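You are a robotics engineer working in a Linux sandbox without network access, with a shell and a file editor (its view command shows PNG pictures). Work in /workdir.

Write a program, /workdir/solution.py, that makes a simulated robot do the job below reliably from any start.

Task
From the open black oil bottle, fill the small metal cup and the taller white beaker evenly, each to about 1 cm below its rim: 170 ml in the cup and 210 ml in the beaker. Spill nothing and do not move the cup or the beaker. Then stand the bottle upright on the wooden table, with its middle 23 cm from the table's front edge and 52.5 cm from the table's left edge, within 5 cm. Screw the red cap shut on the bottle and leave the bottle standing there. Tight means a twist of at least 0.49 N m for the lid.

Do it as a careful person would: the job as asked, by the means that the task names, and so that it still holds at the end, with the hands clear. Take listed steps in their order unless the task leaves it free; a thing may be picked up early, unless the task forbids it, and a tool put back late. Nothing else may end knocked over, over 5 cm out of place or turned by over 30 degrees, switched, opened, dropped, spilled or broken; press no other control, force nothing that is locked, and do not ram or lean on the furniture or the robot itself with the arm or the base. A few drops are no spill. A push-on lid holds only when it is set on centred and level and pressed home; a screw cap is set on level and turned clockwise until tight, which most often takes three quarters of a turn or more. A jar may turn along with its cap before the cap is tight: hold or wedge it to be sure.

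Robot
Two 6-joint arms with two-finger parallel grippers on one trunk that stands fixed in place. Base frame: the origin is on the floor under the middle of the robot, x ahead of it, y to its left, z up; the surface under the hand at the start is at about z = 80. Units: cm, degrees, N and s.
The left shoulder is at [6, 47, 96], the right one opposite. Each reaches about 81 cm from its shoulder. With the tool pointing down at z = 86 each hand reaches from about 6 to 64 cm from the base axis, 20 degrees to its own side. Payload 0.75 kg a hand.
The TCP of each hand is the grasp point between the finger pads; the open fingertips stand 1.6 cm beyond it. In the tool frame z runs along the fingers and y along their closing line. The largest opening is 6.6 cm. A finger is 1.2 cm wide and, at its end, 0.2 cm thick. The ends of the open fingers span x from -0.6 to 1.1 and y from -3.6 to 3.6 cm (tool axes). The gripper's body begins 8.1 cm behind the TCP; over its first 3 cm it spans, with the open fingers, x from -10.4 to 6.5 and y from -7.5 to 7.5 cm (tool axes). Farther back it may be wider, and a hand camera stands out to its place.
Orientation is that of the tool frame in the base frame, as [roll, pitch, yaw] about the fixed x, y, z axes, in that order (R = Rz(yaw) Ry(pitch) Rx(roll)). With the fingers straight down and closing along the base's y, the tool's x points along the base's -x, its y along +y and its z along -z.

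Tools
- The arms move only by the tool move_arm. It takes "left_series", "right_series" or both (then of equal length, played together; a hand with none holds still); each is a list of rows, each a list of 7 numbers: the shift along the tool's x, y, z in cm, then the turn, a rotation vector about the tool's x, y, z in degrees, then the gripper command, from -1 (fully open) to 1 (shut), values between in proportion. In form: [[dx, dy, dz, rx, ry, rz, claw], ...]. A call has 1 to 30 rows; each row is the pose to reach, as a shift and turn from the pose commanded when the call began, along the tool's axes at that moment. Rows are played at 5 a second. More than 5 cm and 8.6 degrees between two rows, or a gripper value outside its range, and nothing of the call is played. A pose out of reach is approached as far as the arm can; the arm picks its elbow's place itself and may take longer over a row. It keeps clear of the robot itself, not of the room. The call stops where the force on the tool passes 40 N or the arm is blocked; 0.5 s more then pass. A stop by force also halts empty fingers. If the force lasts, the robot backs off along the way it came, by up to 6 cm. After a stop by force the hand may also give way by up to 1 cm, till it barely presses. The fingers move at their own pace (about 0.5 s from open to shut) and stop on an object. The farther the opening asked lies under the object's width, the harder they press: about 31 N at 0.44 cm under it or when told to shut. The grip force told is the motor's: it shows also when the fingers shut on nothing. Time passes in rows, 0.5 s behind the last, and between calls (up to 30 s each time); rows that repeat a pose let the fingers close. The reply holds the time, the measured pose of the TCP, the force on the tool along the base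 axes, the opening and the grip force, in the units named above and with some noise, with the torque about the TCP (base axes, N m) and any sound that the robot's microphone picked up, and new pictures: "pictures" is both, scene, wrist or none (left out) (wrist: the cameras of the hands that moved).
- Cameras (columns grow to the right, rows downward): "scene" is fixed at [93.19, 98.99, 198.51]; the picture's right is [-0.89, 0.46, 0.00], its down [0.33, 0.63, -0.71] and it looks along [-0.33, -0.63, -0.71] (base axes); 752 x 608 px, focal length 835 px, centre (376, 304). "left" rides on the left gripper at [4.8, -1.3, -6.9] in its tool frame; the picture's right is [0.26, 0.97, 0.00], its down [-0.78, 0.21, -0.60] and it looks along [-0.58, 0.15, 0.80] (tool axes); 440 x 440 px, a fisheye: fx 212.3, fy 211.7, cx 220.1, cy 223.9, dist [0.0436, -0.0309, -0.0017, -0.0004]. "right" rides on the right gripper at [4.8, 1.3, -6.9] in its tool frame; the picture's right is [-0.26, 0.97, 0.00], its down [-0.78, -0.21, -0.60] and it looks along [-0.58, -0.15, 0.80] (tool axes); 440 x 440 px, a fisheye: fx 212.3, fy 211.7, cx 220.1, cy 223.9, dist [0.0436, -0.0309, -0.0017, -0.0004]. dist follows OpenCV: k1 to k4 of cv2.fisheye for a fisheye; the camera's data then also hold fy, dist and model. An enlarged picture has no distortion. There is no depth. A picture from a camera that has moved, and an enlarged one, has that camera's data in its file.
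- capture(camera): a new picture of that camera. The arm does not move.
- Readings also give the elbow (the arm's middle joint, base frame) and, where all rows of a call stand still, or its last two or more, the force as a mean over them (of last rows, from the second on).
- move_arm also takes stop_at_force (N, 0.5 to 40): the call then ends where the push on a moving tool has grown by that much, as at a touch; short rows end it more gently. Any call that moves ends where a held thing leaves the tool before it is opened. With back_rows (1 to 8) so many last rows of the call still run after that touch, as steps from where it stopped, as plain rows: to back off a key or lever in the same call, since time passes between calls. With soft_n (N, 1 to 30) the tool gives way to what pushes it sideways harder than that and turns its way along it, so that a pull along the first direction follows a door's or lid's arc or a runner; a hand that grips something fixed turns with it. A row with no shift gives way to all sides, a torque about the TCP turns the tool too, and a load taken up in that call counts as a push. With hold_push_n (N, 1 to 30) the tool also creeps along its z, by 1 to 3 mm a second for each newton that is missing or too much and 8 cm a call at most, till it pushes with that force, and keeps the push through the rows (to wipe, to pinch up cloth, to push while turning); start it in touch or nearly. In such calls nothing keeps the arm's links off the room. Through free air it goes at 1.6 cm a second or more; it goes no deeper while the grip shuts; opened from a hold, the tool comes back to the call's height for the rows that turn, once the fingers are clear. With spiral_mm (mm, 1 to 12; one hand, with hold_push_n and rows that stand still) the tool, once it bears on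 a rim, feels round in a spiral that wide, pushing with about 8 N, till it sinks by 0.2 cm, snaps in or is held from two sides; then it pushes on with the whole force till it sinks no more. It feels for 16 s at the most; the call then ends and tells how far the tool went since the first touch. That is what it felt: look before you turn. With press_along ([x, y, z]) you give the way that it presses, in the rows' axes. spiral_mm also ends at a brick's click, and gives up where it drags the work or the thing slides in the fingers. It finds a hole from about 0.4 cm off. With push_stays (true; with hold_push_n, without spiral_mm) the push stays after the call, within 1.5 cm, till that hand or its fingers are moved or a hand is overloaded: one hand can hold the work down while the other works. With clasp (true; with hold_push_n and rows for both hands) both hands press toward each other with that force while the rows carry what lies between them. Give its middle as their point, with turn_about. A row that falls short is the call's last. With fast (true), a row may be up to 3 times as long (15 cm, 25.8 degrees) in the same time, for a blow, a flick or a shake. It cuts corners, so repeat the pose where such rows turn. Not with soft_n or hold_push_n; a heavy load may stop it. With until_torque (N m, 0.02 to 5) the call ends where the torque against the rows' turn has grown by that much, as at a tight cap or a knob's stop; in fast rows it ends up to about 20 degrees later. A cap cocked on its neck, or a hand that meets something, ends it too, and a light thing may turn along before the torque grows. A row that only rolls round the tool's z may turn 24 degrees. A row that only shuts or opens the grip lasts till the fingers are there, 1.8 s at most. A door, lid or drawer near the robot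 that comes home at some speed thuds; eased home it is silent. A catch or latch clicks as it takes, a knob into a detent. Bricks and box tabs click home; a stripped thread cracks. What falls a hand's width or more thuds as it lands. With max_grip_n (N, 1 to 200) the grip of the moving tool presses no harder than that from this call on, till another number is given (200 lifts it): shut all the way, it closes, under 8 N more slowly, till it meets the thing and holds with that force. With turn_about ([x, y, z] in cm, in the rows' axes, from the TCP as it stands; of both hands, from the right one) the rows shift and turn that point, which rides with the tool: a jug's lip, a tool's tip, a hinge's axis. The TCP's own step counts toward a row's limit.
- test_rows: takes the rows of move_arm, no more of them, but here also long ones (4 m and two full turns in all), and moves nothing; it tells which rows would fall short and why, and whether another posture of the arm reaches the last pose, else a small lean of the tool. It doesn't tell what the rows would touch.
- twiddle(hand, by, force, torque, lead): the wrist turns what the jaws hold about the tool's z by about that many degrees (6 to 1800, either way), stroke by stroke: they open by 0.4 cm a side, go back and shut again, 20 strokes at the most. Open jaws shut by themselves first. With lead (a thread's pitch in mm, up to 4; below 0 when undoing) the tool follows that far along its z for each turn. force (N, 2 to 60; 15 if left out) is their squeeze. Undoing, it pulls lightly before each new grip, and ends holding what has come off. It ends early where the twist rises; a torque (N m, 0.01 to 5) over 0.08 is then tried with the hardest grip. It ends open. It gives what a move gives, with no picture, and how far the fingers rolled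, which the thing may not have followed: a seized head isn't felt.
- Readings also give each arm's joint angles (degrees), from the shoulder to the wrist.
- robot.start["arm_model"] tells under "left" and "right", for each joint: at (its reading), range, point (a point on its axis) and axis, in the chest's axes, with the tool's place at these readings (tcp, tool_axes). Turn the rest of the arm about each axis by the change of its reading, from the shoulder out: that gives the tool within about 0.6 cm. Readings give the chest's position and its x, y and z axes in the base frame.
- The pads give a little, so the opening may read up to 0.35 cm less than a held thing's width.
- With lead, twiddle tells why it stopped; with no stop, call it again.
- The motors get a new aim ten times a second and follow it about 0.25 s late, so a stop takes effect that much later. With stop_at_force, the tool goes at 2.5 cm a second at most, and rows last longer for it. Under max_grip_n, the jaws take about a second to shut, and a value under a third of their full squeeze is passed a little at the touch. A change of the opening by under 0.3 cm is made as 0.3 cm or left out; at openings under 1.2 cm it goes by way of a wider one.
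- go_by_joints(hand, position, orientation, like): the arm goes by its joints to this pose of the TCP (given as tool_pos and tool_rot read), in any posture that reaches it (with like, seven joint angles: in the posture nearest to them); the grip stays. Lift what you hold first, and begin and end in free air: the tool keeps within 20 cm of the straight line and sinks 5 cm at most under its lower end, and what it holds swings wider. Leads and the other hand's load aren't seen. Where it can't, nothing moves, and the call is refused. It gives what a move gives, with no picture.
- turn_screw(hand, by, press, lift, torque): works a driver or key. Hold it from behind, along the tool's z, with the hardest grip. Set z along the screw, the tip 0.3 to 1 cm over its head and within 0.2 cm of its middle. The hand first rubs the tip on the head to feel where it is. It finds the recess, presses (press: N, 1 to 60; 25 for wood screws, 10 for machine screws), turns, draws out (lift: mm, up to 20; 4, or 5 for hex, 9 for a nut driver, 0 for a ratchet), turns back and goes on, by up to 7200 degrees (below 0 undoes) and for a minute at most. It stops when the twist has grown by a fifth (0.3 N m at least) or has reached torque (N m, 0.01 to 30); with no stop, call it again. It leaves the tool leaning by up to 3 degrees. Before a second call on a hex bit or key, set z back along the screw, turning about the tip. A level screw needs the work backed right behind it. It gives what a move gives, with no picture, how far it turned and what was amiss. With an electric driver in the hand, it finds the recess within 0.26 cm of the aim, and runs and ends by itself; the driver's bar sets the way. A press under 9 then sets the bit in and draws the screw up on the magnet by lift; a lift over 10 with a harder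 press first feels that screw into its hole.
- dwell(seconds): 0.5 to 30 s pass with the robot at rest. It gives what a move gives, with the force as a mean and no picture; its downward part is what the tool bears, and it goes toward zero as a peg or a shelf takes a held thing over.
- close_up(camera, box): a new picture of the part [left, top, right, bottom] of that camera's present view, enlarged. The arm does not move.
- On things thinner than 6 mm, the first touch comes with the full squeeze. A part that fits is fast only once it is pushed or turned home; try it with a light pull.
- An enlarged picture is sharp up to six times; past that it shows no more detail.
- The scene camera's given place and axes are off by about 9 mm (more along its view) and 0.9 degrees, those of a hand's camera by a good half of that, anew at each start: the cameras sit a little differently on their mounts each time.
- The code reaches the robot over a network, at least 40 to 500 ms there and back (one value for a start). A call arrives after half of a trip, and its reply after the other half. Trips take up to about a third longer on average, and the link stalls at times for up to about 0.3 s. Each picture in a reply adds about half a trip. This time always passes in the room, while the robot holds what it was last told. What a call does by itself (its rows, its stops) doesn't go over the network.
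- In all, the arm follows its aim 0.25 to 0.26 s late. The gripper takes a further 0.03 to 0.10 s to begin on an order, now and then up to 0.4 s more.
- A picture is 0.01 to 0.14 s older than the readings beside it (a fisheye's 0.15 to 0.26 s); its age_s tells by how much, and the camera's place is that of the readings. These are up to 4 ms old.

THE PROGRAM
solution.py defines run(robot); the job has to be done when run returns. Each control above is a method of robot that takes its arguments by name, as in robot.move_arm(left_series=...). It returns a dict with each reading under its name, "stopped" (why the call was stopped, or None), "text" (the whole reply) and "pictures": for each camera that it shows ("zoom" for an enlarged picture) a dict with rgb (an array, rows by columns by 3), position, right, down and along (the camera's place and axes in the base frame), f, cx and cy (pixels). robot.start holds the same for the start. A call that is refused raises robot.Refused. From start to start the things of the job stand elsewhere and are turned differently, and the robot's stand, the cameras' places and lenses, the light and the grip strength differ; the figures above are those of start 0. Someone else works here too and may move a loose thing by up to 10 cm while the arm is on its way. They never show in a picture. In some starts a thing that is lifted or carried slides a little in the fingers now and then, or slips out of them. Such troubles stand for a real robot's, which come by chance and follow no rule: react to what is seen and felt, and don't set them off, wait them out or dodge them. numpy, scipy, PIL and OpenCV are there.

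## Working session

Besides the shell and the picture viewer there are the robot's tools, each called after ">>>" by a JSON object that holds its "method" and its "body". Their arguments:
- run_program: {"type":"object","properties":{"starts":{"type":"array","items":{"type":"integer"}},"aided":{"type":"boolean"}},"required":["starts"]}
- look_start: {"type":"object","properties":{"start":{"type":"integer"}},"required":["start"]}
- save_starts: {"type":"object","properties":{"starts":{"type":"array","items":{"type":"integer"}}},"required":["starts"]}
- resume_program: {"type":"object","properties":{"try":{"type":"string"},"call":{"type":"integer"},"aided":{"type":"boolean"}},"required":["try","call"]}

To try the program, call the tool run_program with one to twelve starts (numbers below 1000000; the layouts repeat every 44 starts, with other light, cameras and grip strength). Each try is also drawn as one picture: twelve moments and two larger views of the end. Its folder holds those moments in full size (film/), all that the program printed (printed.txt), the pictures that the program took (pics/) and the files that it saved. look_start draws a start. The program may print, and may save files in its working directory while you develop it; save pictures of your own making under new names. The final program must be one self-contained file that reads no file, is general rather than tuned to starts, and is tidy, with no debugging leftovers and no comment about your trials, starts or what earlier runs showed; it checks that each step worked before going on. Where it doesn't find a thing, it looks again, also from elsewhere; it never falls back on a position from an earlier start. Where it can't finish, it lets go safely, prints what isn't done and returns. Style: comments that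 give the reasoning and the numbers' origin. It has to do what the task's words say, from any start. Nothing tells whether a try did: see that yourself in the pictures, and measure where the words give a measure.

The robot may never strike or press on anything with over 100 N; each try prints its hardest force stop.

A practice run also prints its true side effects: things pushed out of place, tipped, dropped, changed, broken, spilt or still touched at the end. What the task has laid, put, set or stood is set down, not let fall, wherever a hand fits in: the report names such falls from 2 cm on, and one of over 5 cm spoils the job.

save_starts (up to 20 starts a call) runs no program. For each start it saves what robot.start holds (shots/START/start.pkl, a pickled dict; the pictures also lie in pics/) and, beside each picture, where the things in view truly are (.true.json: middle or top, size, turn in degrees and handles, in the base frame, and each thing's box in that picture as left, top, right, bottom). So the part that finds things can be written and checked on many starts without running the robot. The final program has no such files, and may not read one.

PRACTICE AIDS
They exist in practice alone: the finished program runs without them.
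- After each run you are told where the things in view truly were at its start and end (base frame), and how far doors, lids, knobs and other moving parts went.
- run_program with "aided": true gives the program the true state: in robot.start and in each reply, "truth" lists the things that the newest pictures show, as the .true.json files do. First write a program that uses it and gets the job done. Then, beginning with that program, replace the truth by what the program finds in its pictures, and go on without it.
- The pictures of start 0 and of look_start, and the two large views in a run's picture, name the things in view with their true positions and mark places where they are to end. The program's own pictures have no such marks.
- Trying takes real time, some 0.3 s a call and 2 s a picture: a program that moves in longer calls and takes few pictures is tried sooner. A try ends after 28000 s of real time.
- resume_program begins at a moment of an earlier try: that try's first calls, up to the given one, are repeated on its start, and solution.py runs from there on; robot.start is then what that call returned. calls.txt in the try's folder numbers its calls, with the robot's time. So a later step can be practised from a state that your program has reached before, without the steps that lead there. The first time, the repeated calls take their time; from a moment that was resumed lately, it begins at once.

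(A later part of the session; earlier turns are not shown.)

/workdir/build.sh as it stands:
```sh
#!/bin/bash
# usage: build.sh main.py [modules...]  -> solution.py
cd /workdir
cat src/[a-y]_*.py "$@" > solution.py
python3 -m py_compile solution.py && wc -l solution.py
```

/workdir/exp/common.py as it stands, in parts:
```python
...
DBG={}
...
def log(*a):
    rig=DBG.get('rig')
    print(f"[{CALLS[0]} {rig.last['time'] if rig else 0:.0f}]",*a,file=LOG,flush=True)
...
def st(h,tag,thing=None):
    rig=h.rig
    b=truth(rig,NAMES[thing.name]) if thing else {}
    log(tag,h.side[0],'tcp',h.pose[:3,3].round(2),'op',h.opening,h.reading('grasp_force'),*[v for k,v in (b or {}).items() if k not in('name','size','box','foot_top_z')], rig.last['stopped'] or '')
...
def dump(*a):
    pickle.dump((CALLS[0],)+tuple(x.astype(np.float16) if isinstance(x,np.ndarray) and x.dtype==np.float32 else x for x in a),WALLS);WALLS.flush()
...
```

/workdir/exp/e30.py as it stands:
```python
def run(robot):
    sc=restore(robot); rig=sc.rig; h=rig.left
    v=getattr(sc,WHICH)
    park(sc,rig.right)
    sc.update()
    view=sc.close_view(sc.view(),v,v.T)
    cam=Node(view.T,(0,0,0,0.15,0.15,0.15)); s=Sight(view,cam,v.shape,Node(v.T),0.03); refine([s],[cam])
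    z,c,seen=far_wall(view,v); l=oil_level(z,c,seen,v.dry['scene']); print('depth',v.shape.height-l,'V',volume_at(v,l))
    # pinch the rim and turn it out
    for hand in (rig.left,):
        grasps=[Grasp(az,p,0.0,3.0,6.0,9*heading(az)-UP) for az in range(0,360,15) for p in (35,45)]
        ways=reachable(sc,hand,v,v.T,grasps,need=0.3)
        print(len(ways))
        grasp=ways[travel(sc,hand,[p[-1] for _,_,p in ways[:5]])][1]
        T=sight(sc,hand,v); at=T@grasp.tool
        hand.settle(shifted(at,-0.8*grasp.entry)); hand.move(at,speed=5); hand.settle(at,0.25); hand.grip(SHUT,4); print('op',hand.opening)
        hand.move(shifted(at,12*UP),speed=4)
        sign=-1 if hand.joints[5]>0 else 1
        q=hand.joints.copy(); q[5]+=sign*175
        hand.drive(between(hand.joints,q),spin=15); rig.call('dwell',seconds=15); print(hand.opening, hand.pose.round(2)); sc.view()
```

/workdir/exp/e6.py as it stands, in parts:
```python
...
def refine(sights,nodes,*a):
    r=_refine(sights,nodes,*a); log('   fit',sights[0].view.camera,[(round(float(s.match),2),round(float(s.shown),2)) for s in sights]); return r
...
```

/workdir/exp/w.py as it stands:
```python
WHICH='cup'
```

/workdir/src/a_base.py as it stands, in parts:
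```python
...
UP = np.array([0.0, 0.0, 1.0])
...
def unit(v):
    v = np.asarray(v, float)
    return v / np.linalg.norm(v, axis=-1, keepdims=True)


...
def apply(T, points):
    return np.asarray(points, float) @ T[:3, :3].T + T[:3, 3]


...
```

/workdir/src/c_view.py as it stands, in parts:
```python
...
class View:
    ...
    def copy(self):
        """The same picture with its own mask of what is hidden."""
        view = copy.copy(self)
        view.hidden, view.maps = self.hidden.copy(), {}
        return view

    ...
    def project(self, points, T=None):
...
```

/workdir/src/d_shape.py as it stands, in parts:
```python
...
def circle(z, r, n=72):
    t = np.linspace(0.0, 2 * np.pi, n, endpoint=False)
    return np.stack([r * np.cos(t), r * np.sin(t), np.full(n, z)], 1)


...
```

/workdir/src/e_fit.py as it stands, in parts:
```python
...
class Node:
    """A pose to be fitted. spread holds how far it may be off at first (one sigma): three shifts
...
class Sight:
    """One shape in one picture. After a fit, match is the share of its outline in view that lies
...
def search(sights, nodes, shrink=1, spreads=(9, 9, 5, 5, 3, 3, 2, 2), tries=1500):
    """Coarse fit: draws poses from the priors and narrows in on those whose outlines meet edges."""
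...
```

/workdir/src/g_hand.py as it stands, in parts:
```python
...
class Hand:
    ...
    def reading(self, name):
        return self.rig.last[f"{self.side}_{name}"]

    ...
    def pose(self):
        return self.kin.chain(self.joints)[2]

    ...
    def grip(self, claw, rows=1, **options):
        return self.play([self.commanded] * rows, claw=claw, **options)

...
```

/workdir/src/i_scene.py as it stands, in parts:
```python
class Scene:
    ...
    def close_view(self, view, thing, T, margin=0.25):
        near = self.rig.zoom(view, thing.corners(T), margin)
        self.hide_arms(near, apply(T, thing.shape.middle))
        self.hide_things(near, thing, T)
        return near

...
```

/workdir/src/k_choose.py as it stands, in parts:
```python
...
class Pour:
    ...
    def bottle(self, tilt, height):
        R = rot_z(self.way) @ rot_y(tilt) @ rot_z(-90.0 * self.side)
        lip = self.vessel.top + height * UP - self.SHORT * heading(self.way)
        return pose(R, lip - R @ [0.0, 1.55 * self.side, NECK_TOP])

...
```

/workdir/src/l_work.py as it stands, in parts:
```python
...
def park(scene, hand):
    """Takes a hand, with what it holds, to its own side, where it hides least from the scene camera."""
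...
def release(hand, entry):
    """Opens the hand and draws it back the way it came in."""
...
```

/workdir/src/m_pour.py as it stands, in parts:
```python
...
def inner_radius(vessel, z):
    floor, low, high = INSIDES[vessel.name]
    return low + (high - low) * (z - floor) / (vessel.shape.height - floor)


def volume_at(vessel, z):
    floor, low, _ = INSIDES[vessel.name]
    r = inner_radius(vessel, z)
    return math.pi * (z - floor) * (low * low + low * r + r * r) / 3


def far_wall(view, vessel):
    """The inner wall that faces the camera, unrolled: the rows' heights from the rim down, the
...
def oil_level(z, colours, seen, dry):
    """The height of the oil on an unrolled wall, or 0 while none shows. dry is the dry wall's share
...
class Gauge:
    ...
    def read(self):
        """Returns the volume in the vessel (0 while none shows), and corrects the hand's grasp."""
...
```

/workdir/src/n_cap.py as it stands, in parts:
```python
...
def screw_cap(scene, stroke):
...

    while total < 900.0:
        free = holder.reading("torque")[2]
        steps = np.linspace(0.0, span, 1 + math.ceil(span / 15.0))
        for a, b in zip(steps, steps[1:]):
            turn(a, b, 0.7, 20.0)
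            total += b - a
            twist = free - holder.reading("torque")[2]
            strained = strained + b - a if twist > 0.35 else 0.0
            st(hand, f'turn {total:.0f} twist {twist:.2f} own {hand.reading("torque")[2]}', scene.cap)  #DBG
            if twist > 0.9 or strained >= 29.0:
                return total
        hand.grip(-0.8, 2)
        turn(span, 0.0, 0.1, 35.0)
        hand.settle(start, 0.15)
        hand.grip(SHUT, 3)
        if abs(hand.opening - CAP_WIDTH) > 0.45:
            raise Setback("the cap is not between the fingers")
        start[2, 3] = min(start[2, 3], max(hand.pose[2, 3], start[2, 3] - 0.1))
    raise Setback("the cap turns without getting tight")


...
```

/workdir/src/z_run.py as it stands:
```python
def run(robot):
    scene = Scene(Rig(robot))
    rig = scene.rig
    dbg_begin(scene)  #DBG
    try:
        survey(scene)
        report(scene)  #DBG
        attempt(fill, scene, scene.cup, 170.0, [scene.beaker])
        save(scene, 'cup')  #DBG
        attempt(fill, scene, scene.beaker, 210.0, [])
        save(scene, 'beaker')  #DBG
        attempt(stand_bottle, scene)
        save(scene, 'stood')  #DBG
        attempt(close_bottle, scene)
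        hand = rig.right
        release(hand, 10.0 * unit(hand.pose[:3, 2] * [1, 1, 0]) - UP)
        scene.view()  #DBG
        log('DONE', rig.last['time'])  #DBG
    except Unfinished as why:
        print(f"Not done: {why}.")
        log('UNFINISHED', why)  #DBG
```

>>> {"method": "resume_program", "body": {"try": "runs/021_start0", "call": 344, "aided": true}}

```text
start 0: the program crashed; ended at 415 s after 6 calls; force stops 0; side effects: oil bottle is still touched; picture: runs/022_start0/film.png
truly, at the start (base frame, cm): motor oil bottle middle [36.7, 0.8, 91.1], turned 4.0 degrees; oil cup middle [52.8, -16.8, 83.8], turned 176.0 degrees; coolant beaker middle [30.0, -23.2, 84.5], turned 167.0 degrees; long wooden table top [50.0, 2.5, 80.0], turned 90.0 degrees; lid middle [23.3, 13.0, 81.1], turned 90.0 degrees
truly, at the end (base frame, cm): motor oil bottle middle [53.0, -51.3, 131.1], turned -3.0 degrees; oil cup middle [52.8, -16.8, 83.8], turned 176.0 degrees; coolant beaker middle [30.0, -23.2, 84.5], turned 167.0 degrees; long wooden table top [50.0, 2.5, 80.0], turned 90.0 degrees
depth 0.7700000000000049 V 172.35609498905137
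0
Traceback (most recent call last):
  File "solution.py", line 2312, in run
    grasp=ways[travel(sc,hand,[p[-1] for _,_,p in ways[:5]])][1]
               ~~~~~~^^^^^^^^^^^^^^^^^^^^^^^^^^^^^^^^^^^^^^^
  File "solution.py", line 1660, in travel
    raise Setback(f"the {hand.side} arm finds no way")
<run_path>.Setback: the left arm finds no way
```

```bash
cd /workdir && python3 - <<'EOF'
s=open('exp/e30.py').read()
s=s.replace("    park(sc,rig.right)\n","    h=rig.right; sc.bottle.T=h.pose@h.grasp; release(h, 10.0 * unit(h.pose[:3, 2] * [1, 1, 0]) - UP); park(sc,h)\n")
s=s.replace("for hand in (rig.left,):","for hand in (rig.right,):").replace("for p in (35,45)","for p in (35,45,55)")
open('exp/e30.py','w').write(s)
EOF
./build.sh exp/common.py runs/021_start0/ck_stood_381.txt exp/w.py exp/e30.py
```

```text
2318 solution.py
```

>>> {"method": "resume_program", "body": {"try": "runs/021_start0", "call": 381, "aided": true}}

```text
start 0: the program ran to its end; ended at 556 s after 28 calls; force stops 0; side effects: oil cup tipped; spilled 133 ml or g; oil cup was pushed out of place; oil cup is still touched; oil bottle/cap is still touched; something was spilt; picture: runs/023_start0/film.png
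truly, at the start (base frame, cm): motor oil bottle middle [36.7, 0.8, 91.1], turned 4.0 degrees; oil cup middle [52.8, -16.8, 83.8], turned 176.0 degrees; coolant beaker middle [30.0, -23.2, 84.5], turned 167.0 degrees; long wooden table top [50.0, 2.5, 80.0], turned 90.0 degrees; lid middle [23.3, 13.0, 81.1], turned 90.0 degrees
truly, at the end (base frame, cm): motor oil bottle middle [43.1, 3.0, 91.1], turned 91.0 degrees; oil cup middle [52.8, -17.2, 94.9], turned -7.0 degrees; coolant beaker middle [30.0, -23.2, 84.5], turned 167.0 degrees; long wooden table top [50.0, 2.5, 80.0], turned 90.0 degrees; lid middle [45.2, 50.7, 119.1], turned -84.0 degrees
depth 0.8900000000000059 V 168.74302813739334
42
op 5.85
5.81 [[  0.13   0.98   0.14  52.3 ]
 [  0.82  -0.18   0.55 -15.97]
 [  0.56   0.04  -0.82  95.43]
 [  0.     0.     0.     1.  ]]
```

```bash
cd /workdir && python3 - <<'EOF'
s=open('exp/e30.py').read()
s=s.replace("for p in (35,45,55)","for p in (30,35)")
s=s.replace("    # pinch","""    for i in range(3):
        view=sc.close_view(sc.view(),v,v.T,[0.1,0.6,1.0][i])
        cam=Node(view.T,(0,0,0,0.15,0.15,0.15)); s=Sight(view,cam,v.shape,Node(v.T),0.03); search([s],[cam],2,(9,5,5,3,3,2),300); refine([s],[cam])
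        z,c,seen=far_wall(view,v); l=oil_level(z,c,seen,v.dry['scene']); print('depth',v.shape.height-l,'V',volume_at(v,l),s.match,cam.x)
        im=view.rgb.copy()
        for p in np.concatenate([view.project(apply(v.T,circle(v.shape.height,v.shape.rim))),view.project(apply(v.T,circle(l,inner_radius(v,l)))),view.project(apply(v.T,v.shape.rings[0]))]): cv2.circle(im,tuple(np.int32(p*16)),8,(0,255,255),-1,cv2.LINE_AA,4)
        cv2.imwrite(f'ov{i}.png',im[...,::-1])
    # pinch""")
open('exp/e30.py','w').write(s)
EOF
./build.sh exp/common.py runs/021_start0/ck_stood_381.txt exp/w.py exp/e30.py
```

```text
2325 solution.py
```

>>> {"method": "resume_program", "body": {"try": "runs/021_start0", "call": 381, "aided": true}}

```text
start 0: the program ran to its end; ended at 560 s after 34 calls; force stops 0; side effects: oil cup tipped; spilled 168 ml or g; oil cup was pushed out of place; oil cup is still touched; oil bottle/cap is still touched; something was spilt; picture: runs/024_start0/film.png
truly, at the start (base frame, cm): motor oil bottle middle [36.7, 0.8, 91.1], turned 4.0 degrees; oil cup middle [52.8, -16.8, 83.8], turned 176.0 degrees; coolant beaker middle [30.0, -23.2, 84.5], turned 167.0 degrees; long wooden table top [50.0, 2.5, 80.0], turned 90.0 degrees; lid middle [23.3, 13.0, 81.1], turned 90.0 degrees
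truly, at the end (base frame, cm): motor oil bottle middle [43.1, 3.0, 91.1], turned 91.0 degrees; oil cup middle [52.7, -17.2, 94.5], turned -16.0 degrees; coolant beaker middle [30.0, -23.2, 84.5], turned 167.0 degrees; long wooden table top [50.0, 2.5, 80.0], turned 90.0 degrees; lid middle [45.2, 50.7, 119.1], turned -84.0 degrees
depth 0.8900000000000059 V 168.74302813739334
depth 0.8900000000000059 V 168.74302813739334 0.9827586206896551 [ 0.          0.          0.         -0.06259368 -0.21879111 -0.2338383 ]
depth 0.8900000000000059 V 168.74302813739334 0.9942528735632183 [ 0.          0.          0.         -0.06944728 -0.24450111 -0.25289786]
depth 0.8600000000000056 V 169.64458030789038 0.9885057471264368 [ 0.          0.          0.         -0.05554371 -0.14917483 -0.13638335]
24
op 5.85
5.81 [[  0.07   0.98   0.2   52.11]
 [  0.58  -0.21   0.79 -16.22]
 [  0.81   0.06  -0.58  95.24]
 [  0.     0.     0.     1.  ]]
```

```bash
cd /workdir && echo "WHICH='beaker'" > exp/w.py; sed -i 's/Grasp(az,p,0.0,3.0,6.0/Grasp(az,p,0.0,3.3,6.2/' exp/e30.py; ./build.sh exp/common.py runs/021_start0/ck_stood_381.txt exp/w.py exp/e30.py
```

```text
2325 solution.py
```

>>> {"method": "resume_program", "body": {"try": "runs/021_start0", "call": 381, "aided": true}}

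```text
start 0: the program ran to its end; ended at 562 s after 35 calls; force stops 0; side effects: coolant beaker tipped; spilled 224 ml or g; coolant beaker was pushed out of place; coolant beaker is still touched; oil bottle/cap is still touched; something was spilt; picture: runs/025_start0/film.png
truly, at the start (base frame, cm): motor oil bottle middle [36.7, 0.8, 91.1], turned 4.0 degrees; oil cup middle [52.8, -16.8, 83.8], turned 176.0 degrees; coolant beaker middle [30.0, -23.2, 84.5], turned 167.0 degrees; long wooden table top [50.0, 2.5, 80.0], turned 90.0 degrees; lid middle [23.3, 13.0, 81.1], turned 90.0 degrees
truly, at the end (base frame, cm): motor oil bottle middle [43.1, 3.0, 91.1], turned 91.0 degrees; oil cup middle [52.8, -16.8, 83.8], turned 176.0 degrees; coolant beaker middle [30.4, -23.9, 95.1], turned 49.0 degrees; long wooden table top [50.0, 2.5, 80.0], turned 90.0 degrees; lid middle [45.2, 50.7, 119.1], turned -84.0 degrees
depth 0.8299999999999859 V 223.27524798345698
depth 0.8299999999999859 V 223.27524798345698 0.9955555555555555 [ 0.          0.          0.         -0.22331792 -0.4557491  -0.43408951]
depth 0.8299999999999859 V 223.27524798345698 0.9955555555555555 [ 0.          0.          0.         -0.21349461 -0.43242861 -0.39605231]
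depth 0.8299999999999859 V 223.27524798345698 0.9911111111111112 [ 0.          0.          0.         -0.18294663 -0.36988347 -0.33529689]
32
op 6.19
6.12 [[ -0.36   0.84  -0.41  29.83]
 [  0.45   0.54   0.71 -22.74]
 [  0.82   0.07  -0.57  96.  ]
 [  0.     0.     0.     1.  ]]
```

```bash
cd /workdir && python3 - <<'EOF'
s=open('src/n_cap.py').read()
s=s.replace("            strained = strained + b - a if twist > 0.35 else 0.0\n","            strained = max(0.0, strained + (b - a) * (1 if twist > 0.35 else -1 if a else 0))\n")
s=s.replace("strained >= 29.0","strained >= 55.0")
s=s.replace("""            st(hand, f'turn {total:.0f} twist {twist:.2f} own {hand.reading("torque")[2]}', scene.cap)  #DBG
""","""            DBG.setdefault('tw', []).append(f'{total:.0f}:{twist:.2f}/{hand.reading("torque")[2]}')  #DBG
""")
s=s.replace("""                return total
""","""                st(hand, ' '.join(DBG.pop('tw')), scene.cap)  #DBG
                return total
""")
s=s.replace("""        hand.grip(-0.8, 2)
""","""        st(hand, ' '.join(DBG.pop('tw')), scene.cap)  #DBG
        hand.grip(-0.8, 2)
""")
open('src/n_cap.py','w').write(s)
s=open('src/z_run.py').read()
s=s.replace("        scene.view()  #DBG\n","        measure(scene)  #DBG\n")
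open('src/z_run.py','w').write(s)
s=open('exp/common.py').read()
s+='''
def measure(sc):
    out=[]
    for v in (sc.cup,sc.beaker):
        view=sc.close_view(sc.view(),v,v.T)
        cam=Node(view.T,(0,0,0,0.15,0.15,0.15)); s=Sight(view,cam,v.shape,Node(v.T),0.03); search([s],[cam],2,(9,5,5,3,3,2),300); refine([s],[cam])
        z,c,seen=far_wall(view,v); dump('wall',v.name,'scene',z,c,seen); l=oil_level(z,c,seen,v.dry.get('scene',0.8))
        out.append(f'{v.name} depth {v.shape.height-l:.2f} V {volume_at(v,l):.0f} (match {s.match:.2f} seen {seen[10:60].mean():.2f})')
    log('MEASURE',*out); print(*out)
'''
open('exp/common.py','w').write(s)
EOF
./build.sh exp/common.py src/z_run.py
```

```text
2328 solution.py
```

>>> {"method": "run_program", "body": {"starts": [1,2,3,4], "aided": true}}

```text
start 1: the program crashed; ended at 379 s after 254 calls; force stops 1, the hardest at 40 N; side effects: oil bottle is still touched; oil bottle/cap is still touched; picture: runs/026_start1/film.png
truly, at the start (base frame, cm): motor oil bottle middle [54.9, 5.8, 91.1], turned -128.0 degrees; oil cup middle [68.4, -27.9, 83.8], turned 28.0 degrees; coolant beaker middle [42.5, -16.7, 84.5], turned -103.0 degrees; long wooden table top [50.0, -2.5, 80.0], turned 90.0 degrees
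truly, at the end (base frame, cm): motor oil bottle middle [41.0, -18.4, 104.2], turned 134.0 degrees; oil cup middle [68.4, -27.9, 83.8], turned 28.0 degrees; coolant beaker middle [42.5, -16.7, 84.5], turned -103.0 degrees; long wooden table top [50.0, -2.5, 80.0], turned 90.0 degrees; lid middle [48.6, 51.0, 122.1], turned -150.0 degrees
Traceback (most recent call last):
  File "solution.py", line 2319, in run
    attempt(stand_bottle, scene)
    ~~~~~~~^^^^^^^^^^^^^^^^^^^^^
  File "solution.py", line 1635, in attempt
    return step(*arguments)
  File "solution.py", line 2111, in stand_bottle
    stand = options[travel(scene, hand, [stand.path[0] for stand in options])]
                    ~~~~~~^^^^^^^^^^^^^^^^^^^^^^^^^^^^^^^^^^^^^^^^^^^^^^^^^^^
  File "solution.py", line 1668, in travel
    go_along(hand, way[:n])
    ~~~~~~~~^^^^^^^^^^^^^^^
  File "solution.py", line 1648, in go_along
    if stopped := hand.drive(path, **options):
                  ~~~~~~~~~~^^^^^^^^^^^^^^^^^
  File "solution.py", line 802, in drive
    stopped = self.play(commands, **options)
  File "solution.py", line 758, in play
    reply = self.rig.call("move_arm", **{f"{self.side}_series": rows}, **options)
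  File "solution.py", line 2264, in _counted
    r=_call(self,name,**a); CALLS[0]+=1
  File "solution.py", line 891, in call
    reply = getattr(self.robot, name)(**arguments)
Refused: row 24 steps farther than a row can; nothing moved

start 2: the program ran to its end; ended at 195 s after 101 calls; force stops 6, the hardest at 40 N; side effects: oil bottle is still touched; picture: runs/026_start2/film.png
truly, at the start (base frame, cm): motor oil bottle middle [63.1, 8.9, 91.1], turned -137.0 degrees; oil cup middle [69.6, -9.7, 83.8], turned 37.0 degrees; coolant beaker middle [44.0, -18.1, 84.5], turned 173.0 degrees; long wooden table top [50.0, -2.5, 80.0], turned 90.0 degrees; lid middle [44.9, 8.0, 81.1], turned 90.0 degrees
truly, at the end (base frame, cm): motor oil bottle middle [64.6, -9.5, 98.9], turned -103.0 degrees; oil cup middle [70.7, -9.5, 83.8], turned 35.0 degrees; coolant beaker middle [44.0, -18.1, 84.5], turned 173.0 degrees; long wooden table top [50.0, -2.5, 80.0], turned 90.0 degrees; lid middle [44.9, 8.0, 81.1], turned 90.0 degrees
Not done: the right arm stopped: stopped in row 9 (right hand): the force on the tool passed its limit at 40 N (the readings are from after the stop); the commanded pose is now the measured one.

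start 3: the program ran to its end; ended at 618 s after 478 calls; force stops 0; side effects: none; picture: runs/026_start3/film.png
truly, at the start (base frame, cm): motor oil bottle middle [26.9, 3.8, 91.1], turned -151.0 degrees; oil cup middle [46.4, -8.2, 83.8], turned -68.0 degrees; coolant beaker middle [31.6, -13.2, 84.5], turned 24.0 degrees; long wooden table top [50.0, 17.5, 80.0], turned 90.0 degrees; lid middle [29.0, 20.0, 81.1], turned 90.0 degrees
truly, at the end (base frame, cm): motor oil bottle middle [43.6, 17.7, 91.1], turned -109.0 degrees; oil cup middle [46.4, -8.2, 83.8], turned -68.0 degrees; coolant beaker middle [31.6, -13.2, 84.5], turned 24.0 degrees; long wooden table top [50.0, 17.5, 80.0], turned 90.0 degrees; lid middle [43.6, 17.7, 101.5], turned -118.0 degrees
cup depth 0.83 V 171 (match 0.95 seen 0.92) beaker depth 9.00 V -8 (match 0.71 seen 0.00)

start 4: the program crashed; ended at 161 s after 80 calls; force stops 1, the hardest at 40 N; side effects: oil bottle is still touched; picture: runs/026_start4/film.png
truly, at the start (base frame, cm): motor oil bottle middle [62.1, 8.9, 91.1], turned -47.0 degrees; oil cup middle [71.6, -10.3, 83.8], turned 156.0 degrees; coolant beaker middle [53.5, -12.3, 84.5], turned -36.0 degrees; long wooden table top [50.0, 2.5, 80.0], turned 90.0 degrees; lid middle [41.2, 13.0, 81.1], turned 90.0 degrees
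truly, at the end (base frame, cm): motor oil bottle middle [59.8, 4.2, 95.2], turned 42.0 degrees; oil cup middle [71.6, -10.3, 83.8], turned 156.0 degrees; coolant beaker middle [53.5, -12.3, 84.5], turned -36.0 degrees; long wooden table top [50.0, 2.5, 80.0], turned 90.0 degrees; lid middle [41.2, 13.0, 81.1], turned 90.0 degrees
Traceback (most recent call last):
  File "solution.py", line 2315, in run
    attempt(fill, scene, scene.cup, 170.0, [scene.beaker])
    ~~~~~~~^^^^^^^^^^^^^^^^^^^^^^^^^^^^^^^^^^^^^^^^^^^^^^^
  File "solution.py", line 1635, in attempt
    return step(*arguments)
  File "solution.py", line 2037, in fill
    pour, gauge = approach(scene, vessel)
                  ~~~~~~~~^^^^^^^^^^^^^^^
  File "solution.py", line 1996, in approach
    travel(scene, rig.right, [pour.path[0]])
    ~~~~~~^^^^^^^^^^^^^^^^^^^^^^^^^^^^^^^^^^
  File "solution.py", line 1668, in travel
    go_along(hand, way[:n])
    ~~~~~~~~^^^^^^^^^^^^^^^
  File "solution.py", line 1648, in go_along
    if stopped := hand.drive(path, **options):
                  ~~~~~~~~~~^^^^^^^^^^^^^^^^^
  File "solution.py", line 802, in drive
    stopped = self.play(commands, **options)
  File "solution.py", line 758, in play
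    reply = self.rig.call("move_arm", **{f"{self.side}_series": rows}, **options)
  File "solution.py", line 2264, in _counted
    r=_call(self,name,**a); CALLS[0]+=1
  File "solution.py", line 891, in call
    reply = getattr(self.robot, name)(**arguments)
Refused: row 1 steps farther than a row can; nothing moved
```

```bash
cd /workdir && for d in runs/026_start*; do echo $d $(ls $d/pics | wc -l) $(stat -c '%y' $d/pics/* | sort | sed -n '1p;$p' | cut -c12-19); ls $d | tr '\n' ' '; echo; done; head -5 runs/026_start3/calls.txt; for s in 2 4; do echo == $s; cut -c1-230 runs/026_start$s/log.txt | head -40; done
```

```text
runs/026_start1 242 00:00:00 00:00:00
calls.txt ck_beaker_235.txt ck_cup_169.txt film film.png log.txt pics printed.txt solution.py walls.pkl 
runs/026_start2 92 00:00:00 00:00:00
calls.txt film film.png log.txt pics printed.txt solution.py walls.pkl 
runs/026_start3 352 00:00:00 00:00:00
calls.txt ck_beaker_226.txt ck_cup_153.txt ck_stood_263.txt film film.png log.txt pics printed.txt solution.py walls.pkl 
runs/026_start4 74 00:00:00 00:00:00
calls.txt film film.png log.txt pics printed.txt solution.py walls.pkl 
1 0.8 s go_by_joints
2 0.9 s capture
3 2.0 s go_by_joints
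4 2.1 s capture
5 2.5 s capture
== 2
[13 3] off [-0.18  0.63  0.  ] cam [ 67. -80. 171.] [array([-0.9,  0.4,  0.4,  2.5,  1.2,  4. ,  0.5,  0.1,  0.2]), array([ 0.7, -0.5, -0.6, -1.1, -4.4, -1.5, -1.5,  0.3, -0.6])]
[13 3] bottle [63.07  9.47] [ 0.14 -0.06] 0.9
[13 3] cup [69.5  -9.15] [ 0.07 -0.08] 
[13 3] beaker [ 43.97 -17.42] [0.15 0.05] 
[13 3] cap [44.75  8.72] [0.03 0.09] 
[14 3] holds {(10.0, 11.0): 0.875, (0.0, 12.5): 1.0, (20.0, 12.5): -9.0} []
[15 3] handover 1.39 left (30.0, 20.7) [53.06674647  4.46778437] 17.76314274226467
[15 3] travel right 0 26 [ -5. -14.  86.   0.  88.   0.]
[17 23] travel left 0 13 [ 22.  27.  70.  50.  40. -62.]
[25 34] sight bottle 1.0 0.65 [-0.03 -0.01] 0.7
[29 44] at l tcp [ 62.57   9.97 101.38] op 6.61 0.0 [63.1, 8.9, 91.1] -137.0 0 False 
[30 46] shut l tcp [ 62.69  10.02 101.45] op 3.5 32.3 [63.1, 8.9, 91.2] -136.0 0 False 
[33 52] lifted l tcp [ 62.58   9.97 102.95] op 3.3 32.9 [62.9, 8.8, 92.3] -135.0 0 True 
[42 71] down 0.83 l tcp [ 52.95   5.46 101.82] op 3.3 33.1 [53.1, 4.1, 91.2] -159.0 0 True 
[47 79] travel left 0 17 [ -5. -14.  86.   0.  88.   0.]
[52 87] holds {(10.0, 11.0): 0.875, (0.0, 12.5): 1.0, (20.0, 12.5): 0.82} [(0.76, (0.0, 12.5)), (0.74, (0.0, 12.5)), (0.83, (10.0, 11.0)), (0.81, (10.0, 11.0)), (0.84, (20.0, 12.5)), (0.82, (20.0, 12.5))]
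[52 87] travel right 0 34 [  67.   39.   98. -125.   62.  146.]
[61 109] sight bottle 0.77 0.64 [0.16 0.01] 0.8
[65 120] at r tcp [52.17  4.34 92.91] op 6.61 0.0 [53.0, 4.1, 91.1] -159.0 0 False 
[66 121] shut r tcp [52.17  4.35 92.91] op 5.74 33.1 [53.0, 4.1, 91.2] -159.0 0 False 
[69 128] lifted r tcp [52.27  4.27 93.69] op 5.74 33.0 [53.2, 4.0, 91.9] -159.0 0 True 
[70 128] pours cup [(1.08, 345, -1, 0.8, 2.5), (0.97, 345, -1, 0.8, 2.5), (0.81, 330, -1, 0.87, 5.2), (0.73, 330, -1, 0.87, 5.2), (0.61, 105, 1, 0.13, 2.5), (0.56, 300, -1, 1.0, 5.9)]
[70 128] travel right 0 34 [ 18.  56.  42.  95.  57. -99.]
[71 131]    TEXT move_arm stopped in row 9 (right hand): the force on the tool passed its limit at 40 N (the readings are from after the stop); the commanded pose is now the measured one ['stops so far: 1, the hardest at 40 N', 's
[71 131] SETBACK fill the right arm stopped: stopped in row 9 (right hand): the force on the tool passed its limit at 40 N (the readings are from after the stop); the commanded pose is now the measured one
[72 131] pours cup [(1.09, 345, -1, 0.8, 2.5), (0.97, 345, -1, 0.8, 2.5), (0.82, 330, -1, 0.87, 5.2), (0.74, 330, -1, 0.87, 5.2), (0.62, 105, 1, 0.13, 2.5), (0.57, 300, -1, 1.0, 5.9)]
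[72 131] travel right 0 32 [ 18.  56.  42.  95.  57. -99.]
[73 135]    TEXT move_arm stopped in row 12 (right hand): the force on the tool passed its limit at 40 N (the readings are from after the stop); the commanded pose is now the measured one ['stops so far: 2, the hardest at 40 N', '
[73 135] SETBACK fill the right arm stopped: stopped in row 12 (right hand): the force on the tool passed its limit at 40 N (the readings are from after the stop); the commanded pose is now the measured one
[74 135] pours cup [(1.11, 345, -1, 0.8, 2.5), (0.99, 345, -1, 0.8, 2.5), (0.83, 330, -1, 0.87, 5.2), (0.76, 330, -1, 0.87, 5.2), (0.65, 105, 1, 0.13, 2.5), (0.59, 300, -1, 1.0, 5.9)]
[74 135] travel right 0 28 [ 18.  56.  42.  95.  57. -99.]
[75 138]    TEXT move_arm stopped in row 10 (right hand): the force on the tool passed its limit at 40 N (the readings are from after the stop); the commanded pose is now the measured one ['stops so far: 3, the hardest at 40 N', '
[75 138] SETBACK fill the right arm stopped: stopped in row 10 (right hand): the force on the tool passed its limit at 40 N (the readings are from after the stop); the commanded pose is now the measured one
[76 138] pours cup [(1.11, 345, -1, 0.8, 2.5), (0.99, 345, -1, 0.8, 2.5), (0.84, 330, -1, 0.87, 5.2), (0.77, 330, -1, 0.87, 5.2), (0.66, 105, 1, 0.13, 2.5), (0.6, 300, -1, 1.0, 5.9)]
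[76 138] travel right 0 26 [ 18.  56.  42.  95.  57. -99.]
[77 145]    TEXT move_arm None ['stops so far: 3, the hardest at 40 N']
[78 147]    TEXT move_arm None ['stops so far: 3, the hardest at 40 N']
[80 151]    TEXT move_arm None ['stops so far: 3, the hardest at 40 N']
[82 154]    TEXT move_arm None ['stops so far: 3, the hardest at 40 N']
[85 157]    TRUTH moved cup [70.0, -9.7, 83.8] [70.7, -9.5, 83.8] 35.0 0 [array([ 63., -10.,  97.]), array([ 37.,  50., 118.])]
== 4
[12 3] off [-1.48 -0.25  0.  ] cam [ 28. -64. 185.] [array([ 0.3, -0.1,  0.2,  1.8,  0.7, -1.1, -0.5, -0.7,  0.1]), array([ 0.1, -0.2,  0.1,  1.2,  1.1,  0.3, -0.7,  0.2,  0.2])]
[12 3] bottle [60.73  8.73] [0.11 0.08] 0.6
[12 3] cup [ 70.13 -10.49] [0.02 0.06] 
[12 3] beaker [ 52.09 -12.37] [0.07 0.18] 
[12 3] cap [39.83 12.99] [0.11 0.24] 
[13 3] holds {(10.0, 11.0): 0.41667394002509317, (0.0, 12.5): 0.6220645079133889, (20.0, 12.5): -0.003360483718641963} []
[14 3] handover 1.39 left (10.0, 11.0) [50.72593623  3.73043118] -161.28370217251415
[14 3] travel right 0 37 [-30. -14.  86.   0.  88.   0.]
[17 28] travel left 0 33 [ 25.  28. 115. -30. -46.  18.]
[25 40] sight bottle 0.85 1.0 [-0.11 -0.22] 3.5
[28 49] at l tcp [60.12  9.32 91.55] op 6.59 0.0 [62.1, 8.9, 91.1] -47.0 0 False 
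[29 51] shut l tcp [60.15  9.32 91.61] op 5.72 32.3 [62.1, 8.9, 91.2] -47.0 0 False 
[32 58] lifted l tcp [59.94  9.22 93.07] op 5.72 31.7 [61.9, 8.8, 92.6] -47.0 0 True 
[42 84] down 1.16 l tcp [49.71  3.11 91.65] op 5.72 32.3 [51.7, 3.5, 91.2] 22.0 0 True 
[47 93] travel left 0 40 [ -5. -14.  86.   0.  88.   0.]
[54 108] holds {(10.0, 11.0): 0.3429976451063873, (0.0, 12.5): 0.5886724027259833, (20.0, 12.5): -0.06344072076158788} [(0.8, (0.0, 12.5)), (0.78, (0.0, 12.5))]
[54 108] travel right 0 46 [  69.   37.  101. -124.   64.  147.]
[65 132] sight bottle 0.76 0.67 [0.18 0.02] 0.7
[68 142] at r tcp [49.77  2.85 92.96] op 6.59 0.1 [51.8, 3.4, 91.1] 22.0 0 False 
[69 143] shut r tcp [49.75  2.89 92.99] op 5.7 32.0 [51.8, 3.2, 91.2] 21.0 1 False 
[72 150] lifted r tcp [49.63  2.92 93.52] op 5.7 32.3 [51.7, 3.3, 91.7] 21.0 1 True 
[73 150] pours cup [(0.61, 105, 1, 0.4, 4.3), (0.6, 90, 1, 0.4, 5.0), (0.48, 90, 1, 0.4, 5.0), (0.39, 105, 1, 0.4, 4.3)]
[73 150] travel right 0 30 [ 33.  45.  62.  49. -24. -46.]
[74 153]    TEXT move_arm stopped in row 5 (right hand): the force on the tool passed its limit at 40 N (the readings are from after the stop); the commanded pose is now the measured one ['stops so far: 1, the hardest at 40 N', 's
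[74 153] SETBACK fill the right arm stopped: stopped in row 5 (right hand): the force on the tool passed its limit at 40 N (the readings are from after the stop); the commanded pose is now the measured one
[75 153] pours cup [(0.62, 105, 1, 0.4, 4.3), (0.61, 90, 1, 0.4, 5.0), (0.49, 90, 1, 0.4, 5.0), (0.39, 105, 1, 0.4, 4.3)]
[75 153] travel right 0 31 [ 33.  45.  62.  49. -24. -46.]
[76 157]    TEXT move_arm None ['stops so far: 1, the hardest at 40 N']
[78 160]    TEXT move_arm None ["right hand out of reach, approached as far as the arm can: row 11 (row 11: the arm can't take that pose from this posture; short by 0.3 cm and 1.0 degrees)", 'stops so far: 1, the hardest at 40 N']
```

```bash
cd /workdir && grep -h "stopped in" runs/026_start[124]/log.txt | grep TEXT | cut -c1-60,150-600 | head -4; tail -n 14 runs/026_start2/log.txt | cut -c1-200; echo; grep -vE "tilt |TEXT" runs/026_start1/log.txt | cut -c1-200 | tail -n 32
```

```text
[69 132]    TEXT move_arm stopped in row 5 (right hand): theommanded pose is now the measured one ['stops so far: 1, the hardest at 40 N', 'stopped in row 5 (right hand): the force on the tool passed its limit at 40 N (the readings are from after the stop); the commanded pose is now the measured one']
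[71 131]    TEXT move_arm stopped in row 9 (right hand): theommanded pose is now the measured one ['stops so far: 1, the hardest at 40 N', 'stopped in row 9 (right hand): the force on the tool passed its limit at 40 N (the readings are from after the stop); the commanded pose is now the measured one']
[73 135]    TEXT move_arm stopped in row 12 (right hand): thcommanded pose is now the measured one ['stops so far: 2, the hardest at 40 N', 'stopped in row 12 (right hand): the force on the tool passed its limit at 40 N (the readings are from after the stop); the commanded pose is now the measured one']
[75 138]    TEXT move_arm stopped in row 10 (right hand): thcommanded pose is now the measured one ['stops so far: 3, the hardest at 40 N', 'stopped in row 10 (right hand): the force on the tool passed its limit at 40 N (the readings are from after the stop); the commanded pose is now the measured one']
[88 166] travel right 0 4 [ 18.  56.  42.  95.  57. -99.]
[89 168]    TEXT move_arm None ['stops so far: 4, the hardest at 40 N']
[92 171]    TEXT move_arm stopped in row 9 (right hand): the force on the tool passed its limit at 40 N (the readings are from after the stop); the commanded pose is now the measured one ['stops so fa
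[93 178]    TEXT move_arm None ['stops so far: 5, the hardest at 40 N']
[94 180]    TEXT move_arm None ['stops so far: 5, the hardest at 40 N']
[94 180] SETBACK fill the right arm stopped: stopped in row 9 (right hand): the force on the tool passed its limit at 40 N (the readings are from after the stop); the commanded pose is now the measure
[95 180] pours cup [(1.24, 345, -1, 0.8, 2.5), (0.92, 345, -1, 0.8, 2.5), (0.89, 330, -1, 0.87, 5.2), (0.77, 330, -1, 0.87, 5.2), (0.67, 105, 1, 0.13, 2.5), (0.59, 300, -1, 1.0, 5.9)]
[95 180] travel right 0 4 [ 18.  56.  42.  95.  57. -99.]
[96 182]    TEXT move_arm None ['stops so far: 5, the hardest at 40 N']
[99 186]    TEXT move_arm stopped in row 9 (right hand): the force on the tool passed its limit at 40 N (the readings are from after the stop); the commanded pose is now the measured one ['stops so fa
[100 192]    TEXT move_arm None ['stops so far: 6, the hardest at 40 N']
[101 194]    TEXT move_arm None ['stops so far: 6, the hardest at 40 N']
[101 194] SETBACK fill the right arm stopped: stopped in row 9 (right hand): the force on the tool passed its limit at 40 N (the readings are from after the stop); the commanded pose is now the measur
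[101 194] UNFINISHED the right arm stopped: stopped in row 9 (right hand): the force on the tool passed its limit at 40 N (the readings are from after the stop); the commanded pose is now the measured

[18 20] travel left 0 9 [ -5. -14.  86.   0.  88.   0.]
[21 38] travel right 0 19 [ 46.  26.  72.  15.  23. -18.]
[27 46] sight bottle 1.0 0.66 [-0.03 -0.04] 0.3
[31 56] at r tcp [ 54.77   4.29 101.67] op 6.59 0.0 [54.9, 5.8, 91.1] -128.0 0 False 
[32 58] shut r tcp [ 54.8    4.28 101.7 ] op 3.38 33.3 [54.9, 5.8, 91.1] -128.0 0 False 
[35 64] lifted r tcp [ 54.87   4.31 103.09] op 3.38 32.9 [54.9, 5.8, 92.5] -129.0 0 True 
[44 85] down 1.13 r tcp [ 54.19   0.16 101.77] op 3.38 33.7 [54.4, 1.4, 91.2] -164.0 0 True 
[51 93] holds {(10.0, 11.0): 0.94, (0.0, 12.5): 1.0, (20.0, 12.5): -9.0} [(0.87, (0.0, 12.5)), (0.94, (10.0, 11.0)), (0.81, (0.0, 12.5)), (0.88, (10.0, 11.0))]
[51 93] travel right 0 15 [  67.   39.   98. -120.   64.  144.]
[59 110] sight bottle 0.81 0.7 [ 0.08 -0.03] 0.5
[63 120] at r tcp [53.93  0.26 92.79] op 6.59 0.0 [54.4, 1.5, 91.1] -164.0 0 False 
[64 122] shut r tcp [53.93  0.27 92.81] op 5.69 33.1 [54.4, 1.5, 91.1] -164.0 0 False 
[67 129] lifted r tcp [53.91  0.32 94.94] op 5.69 32.9 [54.4, 1.5, 93.3] -164.0 0 True 
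[68 129] pours cup [(1.28, 60, 1, 1.0, 2.5), (1.27, 75, 1, 1.0, 2.5), (1.2, 120, 1, 1.0, 2.5), (1.19, 330, -1, 0.87, 2.5), (1.19, 105, 1, 1.0, 2.5), (1.17, 90, 1, 1.0, 2.5)]
[68 129] travel right 0 11 [  33.   39.   73. -101.   65.  114.]
[69 132] SETBACK fill the right arm stopped: stopped in row 5 (right hand): the force on the tool passed its limit at 40 N (the readings are from after the stop); the commanded pose is now the measure
[70 132] pours cup [(1.28, 60, 1, 1.0, 2.5), (1.27, 75, 1, 1.0, 2.5), (1.2, 120, 1, 1.0, 2.5), (1.19, 330, -1, 0.87, 2.5), (1.19, 105, 1, 1.0, 2.5), (1.17, 90, 1, 1.0, 2.5)]
[70 132] travel right 0 9 [  33.   39.   73. -101.   65.  114.]
[166 244] settled cup 173.3 v 0.94 1.00 b 0.90 0.50 [ 0.1 -0.  -0.1 -0.6] depth 0.74
[169 255] saved cup 169
[170 255] pours beaker [(1.26, 45, 1, 1.0, 2.5), (1.25, 60, 1, 1.0, 2.5), (1.24, 75, 1, 1.0, 2.5), (1.23, 90, 1, 1.0, 2.5), (1.22, 105, 1, 1.0, 2.5), (1.19, 165, 1, 0.93, 2.5)]
[170 255] travel right 0 13 [ 66.  32.  83. -81. 108. 116.]
[232 332] settled beaker 204.6 v 0.96 1.00 b 0.87 0.47 [ 0.5 -0.1 -0.6 -2.3] depth 1.43
[235 343] saved beaker 235
[236 343] cap 38.0 [0.89, 0.89, 0.88, 0.88]
[236 343] travel left 0 19 [  24.   32.   95.   62.   62. -117.]
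[244 355] sight cap 1.0 1.0 [0.1  0.04] 0.0
[248 365] at l tcp [41.67  7.6  82.3 ] op 6.59 0.0 [41.0, 8.0, 81.1] 90.0 0 False 
[249 366] shut l tcp [41.62  7.6  82.29] op 3.85 32.7 [41.0, 8.0, 81.1] 90.0 0 False 
[250 369] lifted l tcp [41.46  7.64 83.68] op 3.85 32.5 [40.8, 8.0, 82.5] 90.0 1 True 
[250 369] travel left 0 22 [ -5. -14.  86.   0.  56.   1.]
[253 378] travel right 0 33 [ 63.  19. 107.  50. -45. -39.]
```

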